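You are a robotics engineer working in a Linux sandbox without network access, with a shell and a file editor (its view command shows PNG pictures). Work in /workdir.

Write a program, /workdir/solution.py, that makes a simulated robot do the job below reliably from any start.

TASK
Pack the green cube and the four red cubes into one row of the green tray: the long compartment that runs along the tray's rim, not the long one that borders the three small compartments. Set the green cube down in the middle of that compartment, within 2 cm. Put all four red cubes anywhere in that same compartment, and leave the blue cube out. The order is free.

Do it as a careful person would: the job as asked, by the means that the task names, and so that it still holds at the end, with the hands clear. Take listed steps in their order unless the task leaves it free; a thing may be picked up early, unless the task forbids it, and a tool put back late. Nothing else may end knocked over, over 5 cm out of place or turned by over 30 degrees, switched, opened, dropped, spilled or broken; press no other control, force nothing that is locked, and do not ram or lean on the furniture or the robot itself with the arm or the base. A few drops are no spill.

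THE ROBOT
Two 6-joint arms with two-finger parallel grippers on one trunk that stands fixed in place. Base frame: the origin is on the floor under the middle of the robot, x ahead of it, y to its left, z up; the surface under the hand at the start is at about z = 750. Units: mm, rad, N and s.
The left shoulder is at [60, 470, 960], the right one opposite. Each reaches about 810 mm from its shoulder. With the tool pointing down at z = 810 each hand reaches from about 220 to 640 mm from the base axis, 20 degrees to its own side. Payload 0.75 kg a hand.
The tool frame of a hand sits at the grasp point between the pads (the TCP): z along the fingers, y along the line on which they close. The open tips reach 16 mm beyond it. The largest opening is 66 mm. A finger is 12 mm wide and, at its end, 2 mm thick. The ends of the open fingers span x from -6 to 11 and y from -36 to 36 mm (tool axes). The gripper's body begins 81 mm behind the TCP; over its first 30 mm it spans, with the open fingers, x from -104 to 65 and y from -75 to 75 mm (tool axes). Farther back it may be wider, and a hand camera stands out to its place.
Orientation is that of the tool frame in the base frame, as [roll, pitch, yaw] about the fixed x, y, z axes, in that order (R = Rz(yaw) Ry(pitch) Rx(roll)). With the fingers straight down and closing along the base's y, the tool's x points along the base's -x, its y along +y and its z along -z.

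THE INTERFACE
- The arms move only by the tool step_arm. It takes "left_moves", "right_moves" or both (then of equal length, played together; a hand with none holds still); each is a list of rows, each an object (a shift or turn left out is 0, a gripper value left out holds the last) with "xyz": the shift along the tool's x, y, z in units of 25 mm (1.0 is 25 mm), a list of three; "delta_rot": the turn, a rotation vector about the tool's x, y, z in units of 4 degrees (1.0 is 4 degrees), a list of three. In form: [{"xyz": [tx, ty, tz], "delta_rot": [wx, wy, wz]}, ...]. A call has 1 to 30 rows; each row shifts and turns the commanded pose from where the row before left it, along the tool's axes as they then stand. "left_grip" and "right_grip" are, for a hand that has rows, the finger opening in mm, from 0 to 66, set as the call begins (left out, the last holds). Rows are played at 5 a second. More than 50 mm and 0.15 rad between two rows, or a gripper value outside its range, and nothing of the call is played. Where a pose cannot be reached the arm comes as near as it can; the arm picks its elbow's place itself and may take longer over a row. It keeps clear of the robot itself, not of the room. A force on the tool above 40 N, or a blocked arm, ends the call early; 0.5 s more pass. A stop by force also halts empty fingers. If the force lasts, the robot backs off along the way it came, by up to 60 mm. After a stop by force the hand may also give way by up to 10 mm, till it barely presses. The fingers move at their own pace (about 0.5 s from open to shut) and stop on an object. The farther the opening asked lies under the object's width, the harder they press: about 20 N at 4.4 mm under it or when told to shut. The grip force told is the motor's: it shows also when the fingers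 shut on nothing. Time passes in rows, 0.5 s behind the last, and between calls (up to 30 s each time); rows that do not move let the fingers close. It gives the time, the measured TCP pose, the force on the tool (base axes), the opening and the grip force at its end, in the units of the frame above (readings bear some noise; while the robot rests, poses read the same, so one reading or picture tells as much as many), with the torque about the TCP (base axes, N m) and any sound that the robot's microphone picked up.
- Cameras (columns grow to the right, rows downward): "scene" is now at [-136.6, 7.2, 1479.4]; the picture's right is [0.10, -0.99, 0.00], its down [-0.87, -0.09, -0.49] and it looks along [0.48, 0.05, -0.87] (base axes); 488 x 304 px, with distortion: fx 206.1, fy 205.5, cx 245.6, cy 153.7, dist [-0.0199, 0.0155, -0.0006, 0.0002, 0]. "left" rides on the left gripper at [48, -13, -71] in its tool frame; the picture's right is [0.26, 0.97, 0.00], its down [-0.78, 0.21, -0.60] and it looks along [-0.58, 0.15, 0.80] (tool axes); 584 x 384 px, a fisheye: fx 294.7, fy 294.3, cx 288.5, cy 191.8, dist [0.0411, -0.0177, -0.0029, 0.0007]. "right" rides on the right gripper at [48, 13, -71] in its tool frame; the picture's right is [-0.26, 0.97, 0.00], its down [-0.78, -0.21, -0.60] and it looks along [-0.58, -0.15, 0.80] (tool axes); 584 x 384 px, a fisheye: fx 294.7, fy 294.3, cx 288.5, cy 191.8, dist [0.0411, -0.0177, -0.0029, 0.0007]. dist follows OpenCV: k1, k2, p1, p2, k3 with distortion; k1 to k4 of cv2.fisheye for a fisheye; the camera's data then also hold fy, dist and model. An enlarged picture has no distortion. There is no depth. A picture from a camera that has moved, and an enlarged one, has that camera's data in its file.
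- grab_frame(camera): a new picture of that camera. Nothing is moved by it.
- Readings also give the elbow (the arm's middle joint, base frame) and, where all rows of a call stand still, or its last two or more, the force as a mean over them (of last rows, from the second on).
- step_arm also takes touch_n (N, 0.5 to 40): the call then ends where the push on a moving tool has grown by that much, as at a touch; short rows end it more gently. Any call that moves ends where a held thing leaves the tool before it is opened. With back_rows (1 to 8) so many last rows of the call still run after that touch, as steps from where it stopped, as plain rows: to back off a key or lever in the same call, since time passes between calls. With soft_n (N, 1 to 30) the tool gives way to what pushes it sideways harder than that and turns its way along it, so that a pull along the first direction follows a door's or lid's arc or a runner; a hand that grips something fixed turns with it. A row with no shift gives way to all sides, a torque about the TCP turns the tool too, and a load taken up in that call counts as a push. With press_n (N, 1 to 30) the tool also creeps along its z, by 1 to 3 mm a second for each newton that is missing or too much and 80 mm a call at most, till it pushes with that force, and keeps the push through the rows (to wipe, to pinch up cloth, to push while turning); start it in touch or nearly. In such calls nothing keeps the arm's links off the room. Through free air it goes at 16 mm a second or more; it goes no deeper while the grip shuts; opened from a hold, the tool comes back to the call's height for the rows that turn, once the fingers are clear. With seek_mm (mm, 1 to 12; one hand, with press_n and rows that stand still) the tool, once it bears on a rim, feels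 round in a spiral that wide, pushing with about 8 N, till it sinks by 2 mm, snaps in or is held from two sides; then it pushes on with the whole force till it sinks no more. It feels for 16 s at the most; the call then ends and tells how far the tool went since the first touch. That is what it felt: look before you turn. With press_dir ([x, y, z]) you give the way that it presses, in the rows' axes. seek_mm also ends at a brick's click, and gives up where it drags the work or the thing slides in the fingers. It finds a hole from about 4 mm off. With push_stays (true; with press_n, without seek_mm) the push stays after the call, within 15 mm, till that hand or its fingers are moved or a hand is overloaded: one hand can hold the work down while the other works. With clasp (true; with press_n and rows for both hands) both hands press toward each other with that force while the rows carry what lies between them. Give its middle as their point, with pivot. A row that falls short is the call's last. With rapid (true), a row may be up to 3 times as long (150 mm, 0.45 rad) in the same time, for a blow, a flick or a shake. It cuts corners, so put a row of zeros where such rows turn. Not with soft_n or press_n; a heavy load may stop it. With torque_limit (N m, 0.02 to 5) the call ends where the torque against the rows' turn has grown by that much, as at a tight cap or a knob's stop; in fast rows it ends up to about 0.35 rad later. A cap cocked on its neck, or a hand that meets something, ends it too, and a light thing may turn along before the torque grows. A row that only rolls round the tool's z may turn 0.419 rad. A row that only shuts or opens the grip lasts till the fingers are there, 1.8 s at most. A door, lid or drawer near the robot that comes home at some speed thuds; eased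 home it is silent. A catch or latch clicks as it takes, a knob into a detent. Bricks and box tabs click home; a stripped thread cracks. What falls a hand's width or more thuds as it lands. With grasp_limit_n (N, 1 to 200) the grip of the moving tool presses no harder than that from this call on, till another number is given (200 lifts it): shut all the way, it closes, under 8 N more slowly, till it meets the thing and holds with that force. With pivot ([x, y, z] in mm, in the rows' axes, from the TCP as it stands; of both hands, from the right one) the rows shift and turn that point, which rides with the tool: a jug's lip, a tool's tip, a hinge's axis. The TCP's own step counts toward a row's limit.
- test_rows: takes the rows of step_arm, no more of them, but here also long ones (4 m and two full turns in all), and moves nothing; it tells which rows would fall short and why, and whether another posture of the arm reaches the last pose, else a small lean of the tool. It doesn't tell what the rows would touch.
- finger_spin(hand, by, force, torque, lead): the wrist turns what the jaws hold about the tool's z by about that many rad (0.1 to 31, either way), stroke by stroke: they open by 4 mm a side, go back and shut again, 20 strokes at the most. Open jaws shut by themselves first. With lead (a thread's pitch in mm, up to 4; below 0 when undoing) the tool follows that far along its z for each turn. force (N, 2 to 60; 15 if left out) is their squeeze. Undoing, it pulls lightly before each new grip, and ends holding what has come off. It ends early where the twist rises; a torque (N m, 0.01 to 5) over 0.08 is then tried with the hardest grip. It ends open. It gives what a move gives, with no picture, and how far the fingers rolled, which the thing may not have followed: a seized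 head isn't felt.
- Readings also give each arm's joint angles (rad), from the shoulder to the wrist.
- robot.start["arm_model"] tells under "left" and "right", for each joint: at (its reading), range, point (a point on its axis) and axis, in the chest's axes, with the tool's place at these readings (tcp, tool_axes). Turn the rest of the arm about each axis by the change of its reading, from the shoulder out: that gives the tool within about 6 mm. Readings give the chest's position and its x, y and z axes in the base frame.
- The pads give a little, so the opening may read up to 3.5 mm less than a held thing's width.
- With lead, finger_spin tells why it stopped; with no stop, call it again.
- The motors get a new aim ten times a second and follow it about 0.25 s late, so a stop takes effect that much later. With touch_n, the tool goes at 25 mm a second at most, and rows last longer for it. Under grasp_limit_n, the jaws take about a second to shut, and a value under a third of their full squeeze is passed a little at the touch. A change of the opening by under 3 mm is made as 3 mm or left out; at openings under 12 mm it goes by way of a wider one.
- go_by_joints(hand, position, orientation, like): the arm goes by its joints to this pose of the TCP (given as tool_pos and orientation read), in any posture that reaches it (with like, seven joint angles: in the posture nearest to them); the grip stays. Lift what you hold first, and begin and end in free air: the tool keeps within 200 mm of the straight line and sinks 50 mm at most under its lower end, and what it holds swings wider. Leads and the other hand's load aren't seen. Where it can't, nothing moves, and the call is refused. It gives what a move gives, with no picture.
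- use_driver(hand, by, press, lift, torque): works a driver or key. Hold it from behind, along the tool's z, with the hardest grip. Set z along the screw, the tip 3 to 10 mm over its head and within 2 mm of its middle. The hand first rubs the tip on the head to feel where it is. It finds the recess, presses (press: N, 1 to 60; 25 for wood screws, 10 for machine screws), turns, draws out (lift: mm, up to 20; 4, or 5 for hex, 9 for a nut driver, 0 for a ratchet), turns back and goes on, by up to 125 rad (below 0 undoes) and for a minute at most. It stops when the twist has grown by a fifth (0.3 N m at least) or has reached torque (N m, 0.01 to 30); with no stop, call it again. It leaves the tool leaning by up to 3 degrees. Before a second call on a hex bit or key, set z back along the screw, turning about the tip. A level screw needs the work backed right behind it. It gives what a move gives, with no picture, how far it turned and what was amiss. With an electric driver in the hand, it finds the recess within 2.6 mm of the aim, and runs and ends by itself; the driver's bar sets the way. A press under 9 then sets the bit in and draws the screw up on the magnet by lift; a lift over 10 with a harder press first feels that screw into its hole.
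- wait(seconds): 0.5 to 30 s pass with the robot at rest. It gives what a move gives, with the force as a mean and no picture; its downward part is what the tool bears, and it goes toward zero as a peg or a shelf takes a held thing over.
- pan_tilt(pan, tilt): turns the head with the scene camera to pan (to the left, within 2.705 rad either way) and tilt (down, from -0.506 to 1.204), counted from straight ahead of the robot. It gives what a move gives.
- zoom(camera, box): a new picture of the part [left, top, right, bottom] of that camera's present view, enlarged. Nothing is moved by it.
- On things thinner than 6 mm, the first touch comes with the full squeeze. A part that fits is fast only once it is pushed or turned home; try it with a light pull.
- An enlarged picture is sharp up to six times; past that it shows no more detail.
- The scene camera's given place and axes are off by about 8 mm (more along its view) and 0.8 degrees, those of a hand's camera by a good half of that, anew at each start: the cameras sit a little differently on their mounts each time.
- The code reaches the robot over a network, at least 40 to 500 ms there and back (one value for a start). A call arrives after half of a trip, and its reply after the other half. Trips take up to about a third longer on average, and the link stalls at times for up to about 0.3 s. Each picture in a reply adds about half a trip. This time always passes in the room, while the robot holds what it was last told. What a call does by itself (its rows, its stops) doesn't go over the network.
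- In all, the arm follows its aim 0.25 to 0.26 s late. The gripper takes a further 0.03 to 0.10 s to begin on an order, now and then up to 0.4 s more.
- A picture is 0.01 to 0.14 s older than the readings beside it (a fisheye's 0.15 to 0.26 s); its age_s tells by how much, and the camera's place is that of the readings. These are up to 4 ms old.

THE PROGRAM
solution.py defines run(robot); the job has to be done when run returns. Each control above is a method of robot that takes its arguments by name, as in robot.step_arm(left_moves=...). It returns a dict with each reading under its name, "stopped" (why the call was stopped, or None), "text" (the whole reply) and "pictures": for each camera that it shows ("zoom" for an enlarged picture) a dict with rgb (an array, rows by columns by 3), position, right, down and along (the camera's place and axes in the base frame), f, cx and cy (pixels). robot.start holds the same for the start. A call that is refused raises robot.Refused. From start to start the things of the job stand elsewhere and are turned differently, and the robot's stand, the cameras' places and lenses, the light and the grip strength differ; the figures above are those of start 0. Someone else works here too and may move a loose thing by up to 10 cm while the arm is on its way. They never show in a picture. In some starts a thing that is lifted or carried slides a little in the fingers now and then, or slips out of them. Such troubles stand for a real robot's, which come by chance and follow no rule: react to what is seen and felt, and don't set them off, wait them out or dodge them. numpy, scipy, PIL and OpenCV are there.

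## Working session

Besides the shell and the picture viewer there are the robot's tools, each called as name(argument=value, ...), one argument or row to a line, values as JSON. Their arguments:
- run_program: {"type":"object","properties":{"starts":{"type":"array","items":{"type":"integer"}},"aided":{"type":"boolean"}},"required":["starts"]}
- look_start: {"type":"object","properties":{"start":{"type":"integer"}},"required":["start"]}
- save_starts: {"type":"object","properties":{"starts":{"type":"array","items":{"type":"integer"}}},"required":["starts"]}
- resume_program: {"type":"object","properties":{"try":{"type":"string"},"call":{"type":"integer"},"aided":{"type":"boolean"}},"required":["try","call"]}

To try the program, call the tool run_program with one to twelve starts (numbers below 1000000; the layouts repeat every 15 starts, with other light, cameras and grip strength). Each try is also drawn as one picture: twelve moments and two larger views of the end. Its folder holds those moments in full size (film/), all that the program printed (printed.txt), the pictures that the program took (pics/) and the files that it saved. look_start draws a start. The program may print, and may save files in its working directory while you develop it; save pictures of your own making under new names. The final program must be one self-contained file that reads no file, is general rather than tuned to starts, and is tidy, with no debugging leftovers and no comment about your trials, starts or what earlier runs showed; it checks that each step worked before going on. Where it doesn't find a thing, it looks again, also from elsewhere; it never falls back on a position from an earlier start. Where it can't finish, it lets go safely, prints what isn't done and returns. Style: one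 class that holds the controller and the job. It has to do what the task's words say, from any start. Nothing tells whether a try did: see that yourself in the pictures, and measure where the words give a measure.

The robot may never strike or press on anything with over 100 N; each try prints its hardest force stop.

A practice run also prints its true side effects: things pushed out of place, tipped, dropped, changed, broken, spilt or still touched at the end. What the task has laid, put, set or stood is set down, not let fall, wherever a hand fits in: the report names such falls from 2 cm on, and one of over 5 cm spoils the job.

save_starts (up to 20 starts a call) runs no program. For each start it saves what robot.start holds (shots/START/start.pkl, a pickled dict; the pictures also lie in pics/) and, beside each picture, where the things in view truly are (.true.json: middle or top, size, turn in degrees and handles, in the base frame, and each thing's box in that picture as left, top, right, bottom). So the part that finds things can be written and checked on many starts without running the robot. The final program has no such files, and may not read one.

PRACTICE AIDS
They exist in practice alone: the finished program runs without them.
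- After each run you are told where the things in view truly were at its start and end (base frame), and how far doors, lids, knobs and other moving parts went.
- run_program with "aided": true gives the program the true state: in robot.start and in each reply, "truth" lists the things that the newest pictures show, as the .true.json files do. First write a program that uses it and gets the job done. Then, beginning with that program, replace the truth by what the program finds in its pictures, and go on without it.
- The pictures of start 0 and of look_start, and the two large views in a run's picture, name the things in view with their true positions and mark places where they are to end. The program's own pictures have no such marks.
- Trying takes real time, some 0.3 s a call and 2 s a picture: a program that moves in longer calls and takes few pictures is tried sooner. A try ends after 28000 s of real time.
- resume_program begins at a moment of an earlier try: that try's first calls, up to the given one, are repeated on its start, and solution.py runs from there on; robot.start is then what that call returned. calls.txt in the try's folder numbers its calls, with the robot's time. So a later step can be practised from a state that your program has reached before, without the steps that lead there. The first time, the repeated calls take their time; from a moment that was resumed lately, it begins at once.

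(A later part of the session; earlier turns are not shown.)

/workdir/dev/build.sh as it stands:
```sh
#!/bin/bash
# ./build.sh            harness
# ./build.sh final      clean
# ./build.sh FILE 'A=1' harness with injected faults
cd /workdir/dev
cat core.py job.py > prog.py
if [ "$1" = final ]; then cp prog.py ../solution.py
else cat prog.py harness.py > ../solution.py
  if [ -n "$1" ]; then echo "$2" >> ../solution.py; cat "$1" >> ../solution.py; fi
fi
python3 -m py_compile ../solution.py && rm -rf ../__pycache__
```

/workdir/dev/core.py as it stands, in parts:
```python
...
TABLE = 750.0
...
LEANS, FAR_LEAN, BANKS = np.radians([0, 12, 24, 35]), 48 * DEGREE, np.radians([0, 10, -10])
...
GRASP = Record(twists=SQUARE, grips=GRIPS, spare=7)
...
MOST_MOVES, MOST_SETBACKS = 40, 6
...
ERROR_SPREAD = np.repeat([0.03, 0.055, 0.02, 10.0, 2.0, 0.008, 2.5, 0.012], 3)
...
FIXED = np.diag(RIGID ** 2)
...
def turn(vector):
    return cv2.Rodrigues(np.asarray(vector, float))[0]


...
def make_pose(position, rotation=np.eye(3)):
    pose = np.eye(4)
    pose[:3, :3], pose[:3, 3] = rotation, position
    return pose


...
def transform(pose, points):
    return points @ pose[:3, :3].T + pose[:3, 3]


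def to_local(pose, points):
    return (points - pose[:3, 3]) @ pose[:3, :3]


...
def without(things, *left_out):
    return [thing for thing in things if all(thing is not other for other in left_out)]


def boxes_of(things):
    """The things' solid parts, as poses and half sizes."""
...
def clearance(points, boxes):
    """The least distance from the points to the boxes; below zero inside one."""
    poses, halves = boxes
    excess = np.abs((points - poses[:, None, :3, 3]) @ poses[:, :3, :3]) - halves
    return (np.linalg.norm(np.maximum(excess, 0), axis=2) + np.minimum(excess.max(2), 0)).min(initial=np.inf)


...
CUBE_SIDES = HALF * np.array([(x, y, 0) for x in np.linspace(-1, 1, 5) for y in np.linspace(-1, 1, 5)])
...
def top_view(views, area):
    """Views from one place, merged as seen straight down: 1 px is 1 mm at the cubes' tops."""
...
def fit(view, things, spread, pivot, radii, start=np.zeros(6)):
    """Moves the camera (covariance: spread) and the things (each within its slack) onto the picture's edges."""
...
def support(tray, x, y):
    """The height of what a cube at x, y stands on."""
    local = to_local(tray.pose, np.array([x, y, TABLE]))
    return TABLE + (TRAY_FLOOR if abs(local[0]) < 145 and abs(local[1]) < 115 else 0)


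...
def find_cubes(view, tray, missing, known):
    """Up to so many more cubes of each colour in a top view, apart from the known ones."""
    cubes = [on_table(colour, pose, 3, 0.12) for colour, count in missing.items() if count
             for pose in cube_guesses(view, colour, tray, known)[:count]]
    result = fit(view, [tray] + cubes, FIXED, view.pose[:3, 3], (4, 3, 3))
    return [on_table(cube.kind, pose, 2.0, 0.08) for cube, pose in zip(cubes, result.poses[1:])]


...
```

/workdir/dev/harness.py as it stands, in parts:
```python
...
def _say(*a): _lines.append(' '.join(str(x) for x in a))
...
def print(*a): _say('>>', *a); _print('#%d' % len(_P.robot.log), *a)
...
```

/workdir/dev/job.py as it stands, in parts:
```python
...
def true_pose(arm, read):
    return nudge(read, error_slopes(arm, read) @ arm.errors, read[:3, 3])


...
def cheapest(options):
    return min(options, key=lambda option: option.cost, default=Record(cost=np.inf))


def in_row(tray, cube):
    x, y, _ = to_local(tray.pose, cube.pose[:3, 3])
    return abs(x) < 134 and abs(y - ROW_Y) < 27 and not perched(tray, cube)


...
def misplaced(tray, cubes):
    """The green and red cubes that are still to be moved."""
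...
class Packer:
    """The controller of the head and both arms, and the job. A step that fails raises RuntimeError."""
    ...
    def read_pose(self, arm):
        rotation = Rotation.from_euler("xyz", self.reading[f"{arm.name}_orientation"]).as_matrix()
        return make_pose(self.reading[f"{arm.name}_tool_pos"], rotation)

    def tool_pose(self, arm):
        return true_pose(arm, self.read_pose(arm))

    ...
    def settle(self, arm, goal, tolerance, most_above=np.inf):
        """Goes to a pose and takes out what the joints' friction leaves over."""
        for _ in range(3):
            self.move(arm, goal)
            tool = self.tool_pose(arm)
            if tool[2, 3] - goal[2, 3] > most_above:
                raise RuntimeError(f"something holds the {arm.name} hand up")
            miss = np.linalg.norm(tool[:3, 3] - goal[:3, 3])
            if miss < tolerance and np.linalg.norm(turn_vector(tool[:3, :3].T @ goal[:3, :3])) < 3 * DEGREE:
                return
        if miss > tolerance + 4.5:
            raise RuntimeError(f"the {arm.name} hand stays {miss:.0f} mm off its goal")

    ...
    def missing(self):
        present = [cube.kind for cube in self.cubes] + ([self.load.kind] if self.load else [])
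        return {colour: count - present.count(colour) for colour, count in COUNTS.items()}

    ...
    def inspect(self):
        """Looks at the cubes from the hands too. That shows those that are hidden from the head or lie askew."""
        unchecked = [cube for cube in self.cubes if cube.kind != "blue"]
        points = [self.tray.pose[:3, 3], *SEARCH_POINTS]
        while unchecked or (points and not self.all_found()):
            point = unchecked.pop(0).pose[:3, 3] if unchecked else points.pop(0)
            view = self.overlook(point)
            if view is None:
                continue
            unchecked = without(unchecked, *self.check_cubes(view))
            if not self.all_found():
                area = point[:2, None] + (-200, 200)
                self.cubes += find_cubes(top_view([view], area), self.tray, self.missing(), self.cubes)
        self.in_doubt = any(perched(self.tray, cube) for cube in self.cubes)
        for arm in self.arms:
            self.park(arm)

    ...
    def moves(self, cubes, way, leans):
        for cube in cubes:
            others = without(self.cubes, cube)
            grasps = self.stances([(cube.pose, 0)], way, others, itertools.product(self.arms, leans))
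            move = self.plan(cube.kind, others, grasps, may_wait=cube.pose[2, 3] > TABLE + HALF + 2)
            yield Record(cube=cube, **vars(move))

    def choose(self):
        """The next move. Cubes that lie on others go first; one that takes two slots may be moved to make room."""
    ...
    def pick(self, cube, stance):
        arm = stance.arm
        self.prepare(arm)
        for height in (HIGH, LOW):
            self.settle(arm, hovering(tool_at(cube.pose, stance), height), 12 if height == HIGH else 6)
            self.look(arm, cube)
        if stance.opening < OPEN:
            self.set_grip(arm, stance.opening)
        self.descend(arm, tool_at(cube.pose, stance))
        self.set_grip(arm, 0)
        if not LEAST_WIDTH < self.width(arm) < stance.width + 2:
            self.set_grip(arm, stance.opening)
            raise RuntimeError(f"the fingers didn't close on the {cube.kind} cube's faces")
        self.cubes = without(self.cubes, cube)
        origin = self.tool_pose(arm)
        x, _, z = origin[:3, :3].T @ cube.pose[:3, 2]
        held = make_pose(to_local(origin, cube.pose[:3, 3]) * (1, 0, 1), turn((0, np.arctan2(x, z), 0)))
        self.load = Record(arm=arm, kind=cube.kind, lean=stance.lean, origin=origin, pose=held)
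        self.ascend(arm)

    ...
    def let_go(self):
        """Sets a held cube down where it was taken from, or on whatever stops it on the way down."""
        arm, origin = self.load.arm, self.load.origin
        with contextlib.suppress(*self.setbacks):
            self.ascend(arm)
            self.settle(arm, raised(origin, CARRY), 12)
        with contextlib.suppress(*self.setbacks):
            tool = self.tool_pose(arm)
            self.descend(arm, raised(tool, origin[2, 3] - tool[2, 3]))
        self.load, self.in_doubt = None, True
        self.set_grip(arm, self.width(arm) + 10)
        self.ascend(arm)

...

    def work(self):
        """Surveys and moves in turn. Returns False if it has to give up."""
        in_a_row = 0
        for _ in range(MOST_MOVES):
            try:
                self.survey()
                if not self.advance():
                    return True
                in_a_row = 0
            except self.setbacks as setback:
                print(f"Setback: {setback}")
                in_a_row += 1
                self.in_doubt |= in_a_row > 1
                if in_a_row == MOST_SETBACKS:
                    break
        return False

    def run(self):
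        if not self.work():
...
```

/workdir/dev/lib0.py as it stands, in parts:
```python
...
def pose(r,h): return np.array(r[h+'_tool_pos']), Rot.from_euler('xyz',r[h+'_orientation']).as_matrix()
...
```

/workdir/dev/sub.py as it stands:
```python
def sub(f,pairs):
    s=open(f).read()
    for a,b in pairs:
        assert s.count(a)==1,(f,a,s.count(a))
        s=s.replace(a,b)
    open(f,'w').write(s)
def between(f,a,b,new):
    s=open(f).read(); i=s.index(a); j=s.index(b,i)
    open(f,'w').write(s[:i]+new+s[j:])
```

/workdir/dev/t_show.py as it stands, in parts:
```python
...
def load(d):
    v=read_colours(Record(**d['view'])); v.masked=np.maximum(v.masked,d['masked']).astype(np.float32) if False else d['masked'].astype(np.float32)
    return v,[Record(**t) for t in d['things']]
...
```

run_program(
  starts=[0,3,4,7],
  aided=true,
)

```text
start 0: the program ran to its end; ended at 339 s after 294 calls; force stops 0; side effects: none; picture: runs/022_start0/film.png
truly, at the start (base frame, mm): cube middle [285.0, 30.0, 765.0], turned 57.0 degrees; tray's long outer compartment top [421.0, 353.0, 754.0], turned 15.0 degrees; cube middle [426.0, 89.0, 765.0], turned -96.0 degrees; cube middle [424.0, 51.0, 765.0], turned -90.0 degrees; cube middle [424.0, 12.0, 765.0], turned -88.0 degrees; cube middle [426.0, -27.0, 765.0], turned -87.0 degrees; compartment tray middle [440.0, 279.0, 767.0], turned 15.0 degrees; cube middle [570.0, 40.0, 765.0], turned -90.0 degrees; barrel plug middle [650.0, -118.0, 755.0], turned 108.0 degrees; ferrite bead middle [704.0, -95.0, 756.0], turned 110.0 degrees
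truly, at the end (base frame, mm): cube middle [420.0, 354.0, 769.0], turned -167.0 degrees; tray's long outer compartment top [421.0, 353.0, 754.0], turned 15.0 degrees; cube middle [520.0, 380.0, 769.0], turned -76.0 degrees; cube middle [370.0, 342.0, 769.0], turned -75.0 degrees; cube middle [476.0, 366.0, 769.0], turned -75.0 degrees; cube middle [321.0, 327.0, 769.0], turned 15.0 degrees; read key middle [508.0, 562.0, 776.0], slid to -0.0 (shut 0.0, open 2.0); colour reader middle [530.0, 580.0, 765.0], turned -90.0 degrees; compartment tray middle [440.0, 279.0, 767.0], turned 15.0 degrees; sorting board middle [460.0, 810.0, 758.0], turned -90.0 degrees
truly, parts that move: read key slides from 0 (shut) to 2 (open) mm: -0 at the start, -0 to -0 on the way, -0 at the end; turntable key slides from 0 (shut) to 2 (open) mm: -0 at the start, -0 to -0 on the way, -0 at the end; turntable plate turns from 0 (shut) to 360 (open) degrees: 0 at the start, 0 to 0 on the way, 0 at the end
#17 Setback: the cube is not where it was
#68 Setback: the cube is not where it was
#119 Setback: the cube is not where it was
#294 Done: the green cube is in the middle of the row, with the four red ones beside it.

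start 3: the program ran to its end; ended at 527 s after 385 calls; force stops 0; side effects: none; picture: runs/022_start3/film.png
truly, at the start (base frame, mm): cube middle [239.0, 62.0, 765.0], turned 110.0 degrees; tray's long outer compartment top [515.0, 413.0, 754.0], turned -12.0 degrees; cube middle [476.0, 107.0, 765.0], turned -96.0 degrees; cube middle [474.0, 68.0, 765.0], turned -90.0 degrees; cube middle [474.0, 29.0, 765.0], turned -88.0 degrees; cube middle [476.0, -10.0, 765.0], turned -87.0 degrees; compartment tray middle [498.0, 338.0, 767.0], turned -12.0 degrees; read key middle [558.0, 562.0, 776.0], slid to -0.0 (shut 0.0, open 2.0); cube middle [620.0, 57.0, 765.0], turned -90.0 degrees; colour reader middle [580.0, 580.0, 765.0], turned -90.0 degrees; barrel plug middle [700.0, -118.0, 755.0], turned 108.0 degrees
truly, at the end (base frame, mm): cube middle [512.0, 412.0, 769.0], turned 167.0 degrees; tray's long outer compartment top [515.0, 413.0, 754.0], turned -13.0 degrees; cube middle [564.0, 408.0, 769.0], turned 78.0 degrees; cube middle [466.0, 420.0, 769.0], turned -103.0 degrees; cube middle [412.0, 435.0, 769.0], turned 78.0 degrees; cube middle [476.0, -10.0, 765.0], turned -87.0 degrees; read key middle [558.0, 562.0, 776.0], slid to -0.0 (shut 0.0, open 2.0); compartment tray middle [498.0, 338.0, 767.0], turned -13.0 degrees; colour reader middle [580.0, 580.0, 765.0], turned -90.0 degrees; sorting board middle [510.0, 810.0, 758.0], turned -90.0 degrees
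truly, parts that move: read key slides from 0 (shut) to 2 (open) mm: -0 at the start, -0 to -0 on the way, -0 at the end; turntable key slides from 0 (shut) to 2 (open) mm: -0 at the start, -0 to -0 on the way, -0 at the end; turntable plate turns from 0 (shut) to 360 (open) degrees: 0 at the start, 0 to 0 on the way, 0 at the end
#19 Setback: the cube is not where it was
#116 Setback: the cube is not where it was
#130 Setback: the cube is not where it was
#244 Setback: the cube is not where it was
#257 Setback: the cube is not where it was
#280 Setback: the cube is not where it was
#304 Setback: the cube is not where it was
#338 Setback: something holds the right hand up
#366 Setback: the cube is not where it was
#385 Not done: a red cube is not in its place

start 4: the program ran to its end; ended at 454 s after 315 calls; force stops 0; side effects: none; picture: runs/022_start4/film.png
truly, at the start (base frame, mm): cube middle [295.0, 68.0, 765.0], turned 160.0 degrees; tray's long outer compartment top [592.0, 383.0, 754.0], turned -70.0 degrees; cube middle [526.0, 111.0, 765.0], turned -96.0 degrees; cube middle [524.0, 72.0, 765.0], turned -90.0 degrees; cube middle [524.0, 33.0, 765.0], turned -88.0 degrees; cube middle [526.0, -6.0, 765.0], turned -87.0 degrees; compartment tray middle [520.0, 357.0, 767.0], turned -70.0 degrees; cube middle [670.0, 61.0, 765.0], turned -90.0 degrees
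truly, at the end (base frame, mm): cube middle [593.0, 384.0, 769.0], turned -160.0 degrees; tray's long outer compartment top [592.0, 383.0, 754.0], turned -70.0 degrees; cube middle [609.0, 335.0, 769.0], turned 20.0 degrees; cube middle [582.0, 432.0, 769.0], turned 19.0 degrees; cube middle [564.0, 484.0, 769.0], turned -71.0 degrees; cube middle [634.0, 287.0, 769.0], turned 20.0 degrees; compartment tray middle [520.0, 357.0, 767.0], turned -70.0 degrees; read key middle [608.0, 612.0, 776.0], slid to -0.0 (shut 0.0, open 2.0); colour reader middle [630.0, 630.0, 765.0], turned -90.0 degrees
truly, parts that move: read key slides from 0 (shut) to 2 (open) mm: -0 at the start, -0 to -0 on the way, -0 at the end; turntable key slides from 0 (shut) to 2 (open) mm: -0 at the start, -0 to -0 on the way, -0 at the end; turntable plate turns from 0 (shut) to 360 (open) degrees: 0 at the start, 0 to 0 on the way, 0 at the end
#18 Setback: the cube is not where it was
#125 Setback: the left hand stays 7 mm off its goal
#183 Setback: the cube is not where it was
#244 Setback: the cube is not where it was
#258 Setback: the cube is not where it was
#315 Done: the green cube is in the middle of the row, with the four red ones beside it.

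start 7: the program ran to its end; ended at 909 s after 772 calls; force stops 0; side effects: none; picture: runs/022_start7/film.png
truly, at the start (base frame, mm): cube middle [294.0, -41.0, 765.0], turned 48.0 degrees; tray's long outer compartment top [410.0, 122.0, 754.0], turned 170.0 degrees; cube middle [479.0, 19.0, 765.0], turned -96.0 degrees; cube middle [477.0, -19.0, 765.0], turned -90.0 degrees; cube middle [477.0, -58.0, 765.0], turned -88.0 degrees; cube middle [480.0, -97.0, 765.0], turned -87.0 degrees; compartment tray middle [424.0, 198.0, 767.0], turned 170.0 degrees
truly, at the end (base frame, mm): cube middle [410.0, 124.0, 769.0], turned -11.0 degrees; tray's long outer compartment top [410.0, 122.0, 754.0], turned 170.0 degrees; cube middle [461.0, 114.0, 769.0], turned -99.0 degrees; cube middle [361.0, 125.0, 769.0], turned -99.0 degrees; cube middle [308.0, 141.0, 769.0], turned -100.0 degrees; cube middle [480.0, -97.0, 765.0], turned -87.0 degrees; read key middle [508.0, 562.0, 776.0], slid to -0.0 (shut 0.0, open 2.0); colour reader middle [530.0, 580.0, 765.0], turned -90.0 degrees; compartment tray middle [424.0, 198.0, 767.0], turned 170.0 degrees; sorting board middle [460.0, 810.0, 758.0], turned -90.0 degrees
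truly, parts that move: read key slides from 0 (shut) to 2 (open) mm: -0 at the start, -0 to -0 on the way, -0 at the end; turntable key slides from 0 (shut) to 2 (open) mm: -0 at the start, -0 to -0 on the way, -0 at the end
#246 Setback: the cube is not where it was
#391 Setback: the cube is not where it was
#507 Setback: the cube is not where it was
#552 Setback: the cube is not where it was
#597 Setback: the cube is not where it was
#642 Setback: the cube is not where it was
#687 Setback: the cube is not where it was
#732 Setback: the cube is not where it was
#772 Not done: a red cube is not in its place
```

```bash
cd /workdir/dev && grep -v 'mv#\|load\|grip' ../runs/022_start7/trace.txt | cut -c1-170 | tail -22; echo;  grep -v 'load\|grip' ../runs/022_start3/trace.txt | cut -c1-170 | awk '/SURVEY#25/,0' | grep -v 'mv#.*520' | head -70; grep -B8 'stays 7' ../runs/022_start4/trace.txt | cut -c1-170
```

```text
SURVEY#592 t=710 tray [436.7 213.9] 171.1 gT[ 0.8 75.8] rT[-51.1  76.6] rT[49.4 83.6] rT[104.1  77.3] b[643.4 -11.3] r[475.8 -42.4]
  PICK red left@[475.8 -42.4] hd-86 lean35 bank0 d566 op66.0/0 w30 c10.2
      fit#597 tray [0.3 0.5 0.4] [-0.1 -0.1 -0.2] t0/0 g0/0 r0/0 r0/0 r0/0 b42/42 r1/28
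>> Setback: the cube is not where it was
      fit#635 tray [ 0.1  0.4 -0.2] [ 0.  -0.   0.1] t160/160 g37/39 r27/27 r38/42 r16/18 b26/26
SURVEY#637 t=760 tray [436.5 213.9] 171.1 gT[ 0.8 75.8] rT[-51.1  76.5] rT[49.4 83.6] rT[104.4  76.6] b[643.4 -11.2] r[476.  -42.1]
  PICK red right@[476.  -42.1] hd95 lean24 bank0 d544 op66.0/0 w30 c5.4
      fit#642 tray [-1.1 -4.1  2.2] [ 0.3  0.8 -1. ] t97/97 g20/20 r22/22 r5/7 r0/0 b42/42 r0/28
>> Setback: the cube is not where it was
      fit#680 tray [-0.2 -0.2  0.4] [-0.  -0.1  0.1] t162/162 g38/39 r29/29 r40/40 r18/18 b27/27
SURVEY#682 t=809 tray [436.5 214. ] 171.0 gT[ 0.8 75.7] rT[-51.1  76.6] rT[49.4 83.6] rT[104.   77.5] b[643.1 -11.2] r[475.4 -42.4]
  PICK red right@[475.4 -42.4] hd4 lean24 bank0 d535 op66.0/0 w30 c5.9
      fit#687 tray [-4.3 -0.4 -0.1] [ 1.7 -0.1 -1.2] t57/57 g10/10 r22/22 r0/0 r0/0 b42/42 r0/28
>> Setback: the cube is not where it was
      fit#725 tray [-0.  -0.1 -0.5] [ 0.   0.1 -0.1] t162/162 g38/39 r30/30 r42/42 r21/21 b24/24
SURVEY#727 t=859 tray [436.5 214. ] 171.1 gT[ 0.6 75.8] rT[-51.2  76.6] rT[49.4 83.6] rT[104.1  77.4] b[643.6 -11.1] r[476.  -42.2]
  PICK red left@[476.  -42.2] hd4 lean35 bank-10 d572 op66.0/0 w35 c12.1
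      fit#732 tray [-1.7 -2.7  2.3] [-0.4  0.   0. ] t45/45 g15/15 r21/25 r0/0 r0/0 b42/42 r0/42
>> Setback: the cube is not where it was
      fit#770 tray [-0.1 -0.4  0. ] [ 0.  0. -0.] t162/162 g35/38 r29/29 r35/42 r16/16 b24/24
SURVEY#772 t=909 tray [436.5 213.9] 171.1 gT[ 0.8 75.8] rT[-51.2  76.7] rT[49.4 83.6] rT[104.2  76.9] b[643.3 -11.3] r[475.9 -42.4]
>> Not done: a red cube is not in its place

SURVEY#253 t=331 tray [501.2 336.6] -12.5 gT[-2.2 75.3] r[369.5 -72.6] rT[49.3 83.2] rT[-105.5   76.3] rT[-49.5  73.5] b[623.7  55.1]
  PICK red right@[369.5 -72.6] hd92 lean12 bank0 d471 op66.0/0 w30 c0.1
      fit#253 fingers [-6.  -2.5 -6.7] [-0.  -0.1  0.1] f67/68
        mv#256 r [370.  -86.3 869.8] miss [ 2.4 -0.2  0. ] [-0.3 -0.2 -0. ] F [-11.8 -13.   -0.6] w 66.0
      fit#257 tray [  2.2 -10.6  -2.9] [-3.2 -1.6  4.9] t80/90 g18/18 r0/42 r18/18 r18/18 r18/18 b0/0
>> Setback: the cube is not where it was
        mv#266 l [376.6 428.6 910. ] miss [-3.1  2.1 -0.4] [ 0.5  0.3 -0.1] F [-14.2   2.1  -3.1] w 65.9
      fit#267 tray [-0.4  0.6 -0.3] [ 0.  0. -0.] t134/134 g32/32 r0/0 r31/33 r31/31 r42/42 b0/0
        mv#271 r [ 283.5 -183.   910. ] miss [ 1.7 -0.9  1.2] [ 0.1  0.  -0.1] F [ -9.1 -12.   -1.8] w 66.0
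      fit#272 tray [-78.7 -48.4  40.3] [-6.9  8.2  2.9] t0/0 g0/0 r42/42 r0/0 r0/0 r0/0 b0/0
SURVEY#275 t=365 tray [501.  336.6] -12.5 gT[-1.5 75.3] r[370.3 -71.9] rT[49.9 83.2] rT[-104.8   76.4] rT[-48.8  73.7] b[623.7  55.1]
  PICK red right@[370.3 -71.9] hd2 lean12 bank0 d478 op66.0/0 w30 c0.6
        mv#279 r [356.5 -72.3 869.8] miss [-0.5 -0.3 -1.4] [-0.3 -0.  -0.1] F [-12.  -16.3   1.7] w 66.0
      fit#280 tray [ 1.6 -4.5 -0.6] [-0.6  0.3 -0. ] t0/9 g0/0 r2/21 r0/0 r0/0 r0/0 b0/9
>> Setback: the cube is not where it was
        mv#290 l [376.6 428.6 910. ] miss [-0.2  2.1  1.8] [ 0.2 -0.5  0.1] F [-14.    2.2  -2.6] w 65.9
      fit#291 tray [0.4 0.5 0.1] [-0.  -0.1 -0. ] t133/134 g33/33 r0/0 r31/33 r32/32 r42/42 b0/0
        mv#295 r [ 283.5 -183.   910. ] miss [ 1.   0.1 -0.3] [-0.2 -0.1 -0.3] F [-10.7 -13.5  -0.5] w 66.0
      fit#296 tray [-1.4 -2.8  0.8] [-6.1  0.   4.7] t4/14 g0/0 r41/42 r0/0 r0/0 r0/0 b0/3
SURVEY#299 t=401 tray [501.  336.5] -12.5 gT[-1.5 75.1] r[369.4 -73.2] rT[50.  83.4] rT[-104.7   76.4] rT[-48.9  73.6] b[623.7  55.1]
  PICK red left@[369.4 -73.2] hd-84 lean24 bank0 d548 op66.0/0 w30 c6.9
        mv#303 l [366.5 -44.8 869.1] miss [-0.3 -0.9 -2.3] [-0.1 -0.2  0.1] F [-15.   20.4  -0.8] w 65.9
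      fit#304 tray [0. 0. 0.] [0. 0. 0.] t0/0 g0/0 r0/42 r0/0 r0/0 r0/0 b0/0
>> Setback: the cube is not where it was
        mv#314 l [376.6 428.6 910. ] miss [1.1 2.8 3.6] [ 0.2 -0.5 -0.3] F [-14.1   2.5  -3.3] w 65.9
      fit#315 tray [ 0.3 -0.7 -0. ] [ 0. -0.  0.] t133/133 g33/33 r0/0 r31/33 r31/31 r42/42 b0/0
        mv#319 r [ 283.5 -183.   910. ] miss [1.3 0.2 0.1] [ 0.1 -0.2 -0.2] F [-11.  -12.4   0.7] w 66.0
      fit#320 tray [ 4.1 -0.7  2.1] [-1.2 -0.2 -0.2] t12/37 g0/0 r40/42 r0/0 r0/3 r0/0 b0/27
SURVEY#323 t=436 tray [501.  336.6] -12.5 gT[-1.5 75.1] r[369.5 -72.6] rT[49.9 83.3] rT[-104.8   76.4] rT[-48.9  73.6] b[623.7  55.1]
  PICK red right@[369.5 -72.6] hd-178 lean0 bank0 d504 op66.0/0 w30 c2.4
        mv#328 r [369.5 -72.6 870. ] miss [-0.4 -1.  -0.8] [-0.   0.2  0.1] F [-15.6 -16.7   0.3] w 66.0
      fit#329 tray [ -6.5 -16.3 -12.6] [-1.7 -1.  -0.3] t0/0 g0/0 r33/33 r0/0 r0/0 r0/0 b0/0
        mv#330 r [370.3 -71.1 815. ] miss [ 0.1 -0.4  1.2] [-0.5 -0.2 -0.2] F [-15.1 -17.3   4.8] w 66.0
      fit#331 tray [-6.1 -5.7 -6. ] [ 1.1 -1.4 -0.4] t0/0 g0/0 r29/32 r0/0 r0/0 r0/0 b0/0
        mv#332 r [371.8 -69.1 803. ] miss [-1.5  3.2 -0.3] [ 0.6 -0.2  0.4] F [-18.8 -19.4   2.4] w 66.0
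        mv#333 r [371.8 -69.1 791. ] miss [-0.9  0.5 -0.8] [-0.3  0.2  0.2] F [-17.6 -17.8   4.2] w 66.0
        mv#334 r [371.8 -69.1 781. ] miss [0.8 0.2 2.9] [-0.2  0.1 -0. ] F [-18.5 -18.7   7.4] w 66.0
        mv#335 r [371.8 -69.1 781. ] miss [1.7 1.1 2.4] [ 0.  -0.1 -0.2] F [ 6.6  7.3 14.1] w 66.0
        mv#336 r [371.8 -69.1 781. ] miss [1.6 0.9 2.2] [ 0.4 -0.5 -0.4] F [ 8.7 11.7 14.4] w 66.0
        mv#337 r [371.8 -69.1 775. ] miss [1.4 0.9 8.3] [ 0.4 -0.4 -0.4] F [-19.9 -23.2  16.1] w 66.0
        mv#338 r [373.3 -68.2 775. ] miss [0.2 0.3 8. ] [0.1 0.  0. ] F [-13.2 -14.1  25.4] w 66.0
>> Setback: something holds the right hand up
        mv#339 r [375.7 -65.2 797.1] miss [ -2.2  -2.8 -13.9] [-0.8  0.6 -0.1] F [-19.1 -19.3  13.2] w 66.0
        mv#340 r [375.7 -65.2 813.1] miss [ -5.   -5.5 -28.8] [-1.1  1.   0.6] F [19.1 22.1 -5.8] w 65.9
        mv#341 r [373.5 -68.  843. ] miss [-3.1 -3.  -7.2] [-0.7  1.1  0.3] F [-0.2  0.3 -8. ] w 66.0
        mv#352 l [376.6 428.6 910. ] miss [-2.7  1.4 -0.1] [ 0.3 -0.1 -0.4] F [-14.1   2.1  -1.9] w 65.9
      fit#353 tray [-0.1  0.3  0.2] [-0. -0.  0.] t134/135 g32/32 r0/0 r31/33 r31/31 r42/42 b0/0
        mv#357 r [ 283.5 -183.   910. ] miss [-0.3 -1.9 -0.3] [-0.3  0.2  0.2] F [-12.2 -12.4  -1.7] w 66.0
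      fit#358 tray [3.1 2.  2. ] [-1.3 -0.7 -1. ] t8/37 g0/0 r41/42 r0/0 r0/1 r0/0 b0/27
SURVEY#361 t=491 tray [501.  336.5] -12.5 gT[-1.5 75.2] r[369.5 -72.6] rT[49.9 83.4] rT[-104.8   76.5] rT[-48.9  73.7] b[623.7  55.1]
  PICK red left@[369.5 -72.6] hd2 lean24 bank-10 d559 op66.0/0 w35 c8.3
        mv#365 l [340.2 -62.3 871.6] miss [-1.2 -0.3 -1. ] [ 0.4  0.3 -0.2] F [-9.8 22.8 -1. ] w 65.9
      fit#366 tray [-4.8  0.6 -1.4] [ 0.  -0.6 -0.5] t44/44 g0/0 r0/42 r0/0 r0/0 r9/9 b42/42
>> Setback: the cube is not where it was
        mv#376 l [376.6 428.6 910. ] miss [1.1 4.7 1. ] [0.2 0.  0.2] F [-14.3   0.9  -3.2] w 65.9
      fit#377 tray [-0.3 -0.2 -0.2] [ 0.1  0.  -0. ] t132/132 g33/33 r0/0 r32/33 r31/31 r42/42 b0/0
        mv#381 r [ 283.5 -183.   910. ] miss [ 0.4  0.6 -0.7] [-0.2 -0.1  0.2] F [-11.3 -13.   -0.4] w 66.0
      fit#382 tray [3.  1.  2.5] [-1.  -0.8 -0.6] t7/37 g0/0 r40/42 r0/0 r0/1 r0/0 b0/28
SURVEY#385 t=527 tray [501.  336.6] -12.5 gT[-1.4 75.1] r[369.5 -72.6] rT[50.1 83.3] rT[-104.7   76.3] rT[-48.8  73.5] b[623.7  55.1]
>> Not done: a red cube is not in its place
      fit#118 tray [1.6 1.9 2.5] [ 0.1  0.5 -0.5] t0/0 g0/0 r15/20 r1/34 r26/26 r0/0 b42/42
        mv#119 l [524.5  77.3 816.6] miss [ 0.5  3.3 -0.1] [ 0.1  0.2 -0.7] F [-17.4  13.3   3.3] w 66.0
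      fit#120 tray [ 0.8  0.2 -1.2] [-0.1  0.1 -0. ] t0/0 g0/0 r13/18 r1/32 r27/27 r0/0 b42/42
        mv#121 l [524.3  77.5 804.6] miss [ 0.5 -0.7  2.1] [0.  0.1 0.1] F [-14.9  13.6   4.7] w 66.0
        mv#122 l [524.3  77.5 792.6] miss [ 1.  -1.3  0.3] [ 0.  -0.   0.3] F [-12.3  11.8   4.7] w 66.0
        mv#123 l [524.3  77.5 782.6] miss [ 1.8 -3.7  4.3] [-0.4 -0.8 -0. ] F [ 5.6 -3.1  5.4] w 66.0
        mv#124 l [524.3  77.5 782.6] miss [-0.4 -3.  -0.1] [-0.2 -0.2 -0.2] F [-2.2  0.7  3.9] w 66.0
        mv#125 l [524.3  77.5 782.6] miss [-3.6  1.9 -6.3] [ 0.2  0.5 -0.4] F [ 7.8 -6.5  2. ] w 66.0
>> Setback: the left hand stays 7 mm off its goal
```

```bash
cd /workdir/dev && python3 - <<'E'
import pickle,glob,numpy as np
np.set_printoptions(suppress=True, precision=2, linewidth=160)
M=[]
for f in sorted(glob.glob('/tmp/looks/*.pkl')):
    for d in pickle.load(open(f,'rb')):
        c=d['camera']; M.append((np.sqrt(c@np.linalg.solve(d['spread'],c)),np.sqrt(np.trace(d['spread'][:3,:3])),np.linalg.norm(c[:3]),abs(c[2]),np.degrees(np.linalg.norm(c[3:]))))
M=np.array(M); first=M[:,1]>25
for n,m in (('first',M[first]),('later',M[~first])):
    print(n,len(m)); print(np.percentile(m,[50,90,99,100],axis=0))
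E
```

```text
first 40
[[ 1.14 35.59 10.04  2.17  2.92]
 [ 2.2  36.85 22.18  4.98  7.96]
 [ 2.9  37.63 32.13  8.4   9.38]
 [ 2.93 37.82 33.28  9.35  9.72]]
later 636
[[ 0.6   4.67  1.09  0.42  0.22]
 [ 1.2   6.31  3.3   1.5   0.55]
 [ 1.89 12.29  7.77  2.89  1.24]
 [ 2.46 16.9  13.35  7.4   2.45]]
```

```bash
cd /workdir/dev && python3 - <<'E'
from sub import *
sub('job.py',[
("""                area = point[:2, None] + (-200, 200)
                self.cubes += find_cubes(top_view([view], area), self.tray, self.missing(), self.cubes)
""","""                around = top_view([view], point[:2, None] + (-200, 200))
                found = find_cubes(around, self.tray, self.missing(), self.cubes)
                shares = fit(view, found + self.cubes + [self.tray], FIXED, point, (4, 3)).share
                self.cubes += [cube for cube, share in zip(found, shares) if share > 0.7]
"""),
("""                self.in_doubt |= in_a_row > 1
                if in_a_row == MOST_SETBACKS:
                    break
""","""                if in_a_row == MOST_SETBACKS:
                    break
                if in_a_row > 1:
                    self.doubt_everything()
"""),
("""    def work(self):
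""","""    def doubt_everything(self):
        \"\"\"Forgets what was learnt about the arms and the head, in case a moved thing has misled it.\"\"\"
        self.in_doubt, self.head_offset = True, None
        for arm in self.arms:
            arm.errors, arm.spread = np.zeros(len(ERROR_SPREAD)), np.diag(ERROR_SPREAD ** 2)

    def work(self):
"""),
("""        origin = self.tool_pose(arm)
        x, _, z = origin[:3, :3].T @ cube.pose[:3, 2]
        held = make_pose(to_local(origin, cube.pose[:3, 3]) * (1, 0, 1), turn((0, np.arctan2(x, z), 0)))
        self.load = Record(arm=arm, kind=cube.kind, lean=stance.lean, origin=origin, pose=held)
""","""        tool = self.tool_pose(arm)
        x, _, z = tool[:3, :3].T @ cube.pose[:3, 2]
        held = make_pose(to_local(tool, cube.pose[:3, 3]) * (1, 0, 1), turn((0, np.arctan2(x, z), 0)))
        self.load = Record(arm=arm, kind=cube.kind, lean=stance.lean, taken_at=self.read_pose(arm), pose=held)
"""),
("arm, origin = self.load.arm, self.load.origin\n","arm = self.load.arm\n        origin = true_pose(arm, self.load.taken_at)\n"),
])
E
cat > fault_first.py <<'E'

# ---- injected fault: each arm's first target is mapped 40-100 mm off, unturned, where it is as alone as can be
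_rng = None
_used = set()
_advance4 = Packer.advance
def _advance_move(p):
    global _rng
    if _rng is None: _rng = np.random.default_rng(int(abs(p.robot.start['left_tool_pos'][0]) * 1000) + SEED)
    if len(_used) < 2 and not p.load and misplaced(p.tray, p.cubes):
        move = p.choose(); arm = move.grasp.arm
        if arm.name not in _used:
            _used.add(arm.name); cube = move.cube; true = cube.pose
            for _ in range(60):
                size, way = _rng.uniform(40, 100), _rng.uniform(0, 2 * np.pi)
                cube.pose = make_pose((size * np.cos(way), size * np.sin(way), 0)) @ true
                if clearance(transform(cube.pose, CUBE_SIDES), boxes_of(without(p.cubes, cube) + [p.tray, p.plate])) > 5 and support(p.tray, *cube.pose[:2, 3]) == TABLE:
                    move = cheapest(p.moves([cube], GRASP, LEANS))
                    if move.cost < 30 and move.grasp.arm is arm:
                        _say('>> FAULT cube', cube.kind, (cube.pose - true)[:2, 3])
                        p.choose = lambda: move
                        p.cubes = [cube] + [c for c in p.cubes if c is not cube and c.kind == 'red' and in_row(p.tray, c)]
                        try: return _advance4(p)
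                        finally: del p.choose
            cube.pose = true
    return _advance4(p)
Packer.advance = _advance_move
E
./build.sh fault_first.py 'SEED = 1'
```

```text
(no output)
```

run_program(
  starts=[3,4,5,11,14,19],
  aided=true,
)

```text
start 3: the program ran to its end; ended at 316 s after 233 calls; force stops 0; side effects: none; picture: runs/023_start3/film.png
truly, at the start (base frame, mm): cube middle [239.0, 62.0, 765.0], turned 110.0 degrees; tray's long outer compartment top [515.0, 413.0, 754.0], turned -12.0 degrees; cube middle [476.0, 107.0, 765.0], turned -96.0 degrees; cube middle [474.0, 68.0, 765.0], turned -90.0 degrees; cube middle [474.0, 29.0, 765.0], turned -88.0 degrees; cube middle [476.0, -10.0, 765.0], turned -87.0 degrees; compartment tray middle [498.0, 338.0, 767.0], turned -12.0 degrees; read key middle [558.0, 562.0, 776.0], slid to -0.0 (shut 0.0, open 2.0); cube middle [620.0, 57.0, 765.0], turned -90.0 degrees; colour reader middle [580.0, 580.0, 765.0], turned -90.0 degrees; barrel plug middle [700.0, -118.0, 755.0], turned 108.0 degrees
truly, at the end (base frame, mm): cube middle [509.0, 411.0, 769.0], turned -12.0 degrees; tray's long outer compartment top [515.0, 413.0, 754.0], turned -13.0 degrees; cube middle [411.0, 436.0, 769.0], turned 77.0 degrees; cube middle [567.0, 410.0, 769.0], turned 80.0 degrees; cube middle [466.0, 424.0, 769.0], turned -103.0 degrees; cube middle [618.0, 396.0, 769.0], turned 77.0 degrees; read key middle [558.0, 562.0, 776.0], slid to -0.0 (shut 0.0, open 2.0); compartment tray middle [498.0, 338.0, 767.0], turned -13.0 degrees; colour reader middle [580.0, 580.0, 765.0], turned -90.0 degrees; sorting board middle [510.0, 810.0, 758.0], turned -90.0 degrees
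truly, parts that move: read key slides from 0 (shut) to 2 (open) mm: -0 at the start, -0 to -0 on the way, -0 at the end; turntable key slides from 0 (shut) to 2 (open) mm: -0 at the start, -0 to -0 on the way, -0 at the end; turntable plate turns from 0 (shut) to 360 (open) degrees: 0 at the start, 0 to 0 on the way, 0 at the end
#17 Setback: the cube is not where it was
#233 Done: the green cube is in the middle of the row, with the four red ones beside it.

start 4: the program ran to its end; ended at 477 s after 312 calls; force stops 0; side effects: none; picture: runs/023_start4/film.png
truly, at the start (base frame, mm): cube middle [295.0, 68.0, 765.0], turned 160.0 degrees; tray's long outer compartment top [592.0, 383.0, 754.0], turned -70.0 degrees; cube middle [526.0, 111.0, 765.0], turned -96.0 degrees; cube middle [524.0, 72.0, 765.0], turned -90.0 degrees; cube middle [524.0, 33.0, 765.0], turned -88.0 degrees; cube middle [526.0, -6.0, 765.0], turned -87.0 degrees; compartment tray middle [520.0, 357.0, 767.0], turned -70.0 degrees; cube middle [670.0, 61.0, 765.0], turned -90.0 degrees
truly, at the end (base frame, mm): cube middle [590.0, 384.0, 769.0], turned -70.0 degrees; tray's long outer compartment top [592.0, 383.0, 754.0], turned -70.0 degrees; cube middle [617.0, 335.0, 769.0], turned 20.0 degrees; cube middle [579.0, 437.0, 769.0], turned 20.0 degrees; cube middle [633.0, 288.0, 769.0], turned 20.0 degrees; cube middle [561.0, 481.0, 769.0], turned -70.0 degrees; compartment tray middle [520.0, 357.0, 767.0], turned -70.0 degrees; read key middle [608.0, 612.0, 776.0], slid to -0.0 (shut 0.0, open 2.0); colour reader middle [630.0, 630.0, 765.0], turned -90.0 degrees
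truly, parts that move: read key slides from 0 (shut) to 2 (open) mm: -0 at the start, -0 to -0 on the way, -0 at the end; turntable key slides from 0 (shut) to 2 (open) mm: -0 at the start, -0 to -0 on the way, -0 at the end; turntable plate turns from 0 (shut) to 360 (open) degrees: 0 at the start, 0 to 0 on the way, 0 at the end
#21 Setback: something holds the left hand up
#36 Setback: the cube is not where it was
#223 Setback: the cube is not where it was
#312 Done: the green cube is in the middle of the row, with the four red ones beside it.

start 5: the program ran to its end; ended at 501 s after 410 calls; force stops 0; side effects: none; picture: runs/023_start5/film.png
truly, at the start (base frame, mm): cube middle [298.0, 9.0, 765.0], turned 29.0 degrees; tray's long outer compartment top [386.0, 378.0, 754.0], turned 92.0 degrees; cube middle [532.0, 69.0, 765.0], turned -96.0 degrees; cube middle [530.0, 31.0, 765.0], turned -90.0 degrees; cube middle [530.0, -8.0, 765.0], turned -88.0 degrees; cube middle [533.0, -47.0, 765.0], turned -87.0 degrees; compartment tray middle [463.0, 381.0, 767.0], turned 92.0 degrees; cube middle [677.0, 20.0, 765.0], turned -90.0 degrees; barrel plug middle [700.0, -68.0, 755.0], turned 108.0 degrees
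truly, at the end (base frame, mm): cube middle [387.0, 377.0, 769.0], turned 3.0 degrees; tray's long outer compartment top [386.0, 378.0, 754.0], turned 92.0 degrees; cube middle [391.0, 276.0, 769.0], turned 2.0 degrees; cube middle [383.0, 481.0, 769.0], turned -178.0 degrees; cube middle [383.0, 428.0, 769.0], turned 2.0 degrees; cube middle [388.0, 326.0, 769.0], turned 2.0 degrees; compartment tray middle [463.0, 381.0, 767.0], turned 92.0 degrees; read key middle [558.0, 612.0, 776.0], slid to -0.0 (shut 0.0, open 2.0); colour reader middle [580.0, 630.0, 765.0], turned -90.0 degrees
truly, parts that move: read key slides from 0 (shut) to 2 (open) mm: -0 at the start, -0 to -0 on the way, -0 at the end; turntable key slides from 0 (shut) to 2 (open) mm: -0 at the start, -0 to -0 on the way, -0 at the end
#18 Setback: the cube is not where it was
#199 Setback: something holds the right hand up
#295 Setback: the cube is not where it was
#314 Setback: something holds the right hand up
#410 Done: the green cube is in the middle of the row, with the four red ones beside it.

start 11: the program ran to its end; ended at 440 s after 287 calls; force stops 0; side effects: none; picture: runs/023_start11/film.png
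truly, at the start (base frame, mm): cube middle [230.0, 19.0, 765.0], turned 154.0 degrees; tray's long outer compartment top [532.0, 272.0, 754.0], turned -84.0 degrees; cube middle [476.0, 72.0, 765.0], turned -96.0 degrees; cube middle [474.0, 34.0, 765.0], turned -90.0 degrees; cube middle [474.0, -6.0, 765.0], turned -88.0 degrees; cube middle [476.0, -44.0, 765.0], turned -87.0 degrees; compartment tray middle [456.0, 264.0, 767.0], turned -84.0 degrees; cube middle [620.0, 22.0, 765.0], turned -90.0 degrees; read key middle [558.0, 512.0, 776.0], slid to -0.0 (shut 0.0, open 2.0)
truly, at the end (base frame, mm): cube middle [526.0, 270.0, 769.0], turned 5.0 degrees; tray's long outer compartment top [532.0, 272.0, 754.0], turned -84.0 degrees; cube middle [539.0, 220.0, 769.0], turned 6.0 degrees; cube middle [543.0, 169.0, 769.0], turned 5.0 degrees; cube middle [527.0, 321.0, 769.0], turned 7.0 degrees; cube middle [522.0, 374.0, 769.0], turned 5.0 degrees; read key middle [558.0, 512.0, 776.0], slid to -0.0 (shut 0.0, open 2.0); colour reader middle [580.0, 530.0, 765.0], turned -90.0 degrees; compartment tray middle [456.0, 264.0, 767.0], turned -84.0 degrees; sorting board middle [510.0, 760.0, 758.0], turned -90.0 degrees
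truly, parts that move: read key slides from 0 (shut) to 2 (open) mm: -0 at the start, -0 to -0 on the way, -0 at the end; turntable key slides from 0 (shut) to 2 (open) mm: -0 at the start, -0 to -0 on the way, -0 at the end; turntable plate turns from 0 (shut) to 360 (open) degrees: 0 at the start, 0 to 0 on the way, 0 at the end
#17 Setback: the cube is not where it was
#202 Setback: the cube is not where it was
#287 Done: the green cube is in the middle of the row, with the four red ones beside it.

start 14: the program ran to its end; ended at 311 s after 215 calls; force stops 0; side effects: none; picture: runs/023_start14/film.png
truly, at the start (base frame, mm): cube middle [297.0, 137.0, 765.0], turned 39.0 degrees; tray's long outer compartment top [450.0, 284.0, 754.0], turned 180.0 degrees; cube middle [476.0, 180.0, 765.0], turned -96.0 degrees; cube middle [474.0, 142.0, 765.0], turned -90.0 degrees; cube middle [474.0, 102.0, 765.0], turned -88.0 degrees; cube middle [476.0, 64.0, 765.0], turned -87.0 degrees; compartment tray middle [450.0, 361.0, 767.0], turned 180.0 degrees; cube middle [620.0, 131.0, 765.0], turned -90.0 degrees; read key middle [558.0, 562.0, 776.0], slid to -0.0 (shut 0.0, open 2.0); colour reader middle [580.0, 580.0, 765.0], turned -90.0 degrees; barrel plug middle [700.0, -118.0, 755.0], turned 108.0 degrees
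truly, at the end (base frame, mm): cube middle [449.0, 284.0, 769.0], turned -90.0 degrees; tray's long outer compartment top [450.0, 284.0, 754.0], turned -180.0 degrees; cube middle [502.0, 284.0, 769.0], turned -90.0 degrees; cube middle [346.0, 284.0, 769.0], turned -90.0 degrees; cube middle [554.0, 283.0, 769.0], turned -91.0 degrees; cube middle [398.0, 283.0, 769.0], turned -89.0 degrees; compartment tray middle [450.0, 361.0, 767.0], turned -180.0 degrees; read key middle [558.0, 562.0, 776.0], slid to -0.0 (shut 0.0, open 2.0); colour reader middle [580.0, 580.0, 765.0], turned -90.0 degrees; sorting board middle [510.0, 810.0, 758.0], turned -90.0 degrees
truly, parts that move: read key slides from 0 (shut) to 2 (open) mm: -0 at the start, -0 to -0 on the way, -0 at the end; turntable key slides from 0 (shut) to 2 (open) mm: -0 at the start, -0 to -0 on the way, -0 at the end
#17 Setback: the cube is not where it was
#215 Done: the green cube is in the middle of the row, with the four red ones beside it.

start 19: the program ran to its end; ended at 382 s after 263 calls; force stops 0; side effects: none; picture: runs/023_start19/film.png
truly, at the start (base frame, mm): cube middle [295.0, 68.0, 765.0], turned 160.0 degrees; tray's long outer compartment top [592.0, 383.0, 754.0], turned -70.0 degrees; cube middle [526.0, 111.0, 765.0], turned -96.0 degrees; cube middle [524.0, 72.0, 765.0], turned -90.0 degrees; cube middle [524.0, 33.0, 765.0], turned -88.0 degrees; cube middle [526.0, -6.0, 765.0], turned -87.0 degrees; compartment tray middle [520.0, 357.0, 767.0], turned -70.0 degrees; cube middle [670.0, 61.0, 765.0], turned -90.0 degrees
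truly, at the end (base frame, mm): cube middle [592.0, 382.0, 769.0], turned -71.0 degrees; tray's long outer compartment top [592.0, 383.0, 754.0], turned -70.0 degrees; cube middle [557.0, 480.0, 769.0], turned 19.0 degrees; cube middle [618.0, 333.0, 769.0], turned 19.0 degrees; cube middle [579.0, 434.0, 769.0], turned 19.0 degrees; cube middle [635.0, 287.0, 769.0], turned 21.0 degrees; compartment tray middle [520.0, 357.0, 767.0], turned -70.0 degrees; read key middle [608.0, 612.0, 776.0], slid to -0.0 (shut 0.0, open 2.0); colour reader middle [630.0, 630.0, 765.0], turned -90.0 degrees
truly, parts that move: read key slides from 0 (shut) to 2 (open) mm: -0 at the start, -0 to -0 on the way, -0 at the end; turntable key slides from 0 (shut) to 2 (open) mm: -0 at the start, -0 to -0 on the way, -0 at the end; turntable plate turns from 0 (shut) to 360 (open) degrees: 0 at the start, 0 to 0 on the way, 0 at the end
#19 Setback: the cube is not where it was
#33 Setback: the cube is not where it was
#263 Done: the green cube is in the middle of the row, with the four red ones beside it.
```

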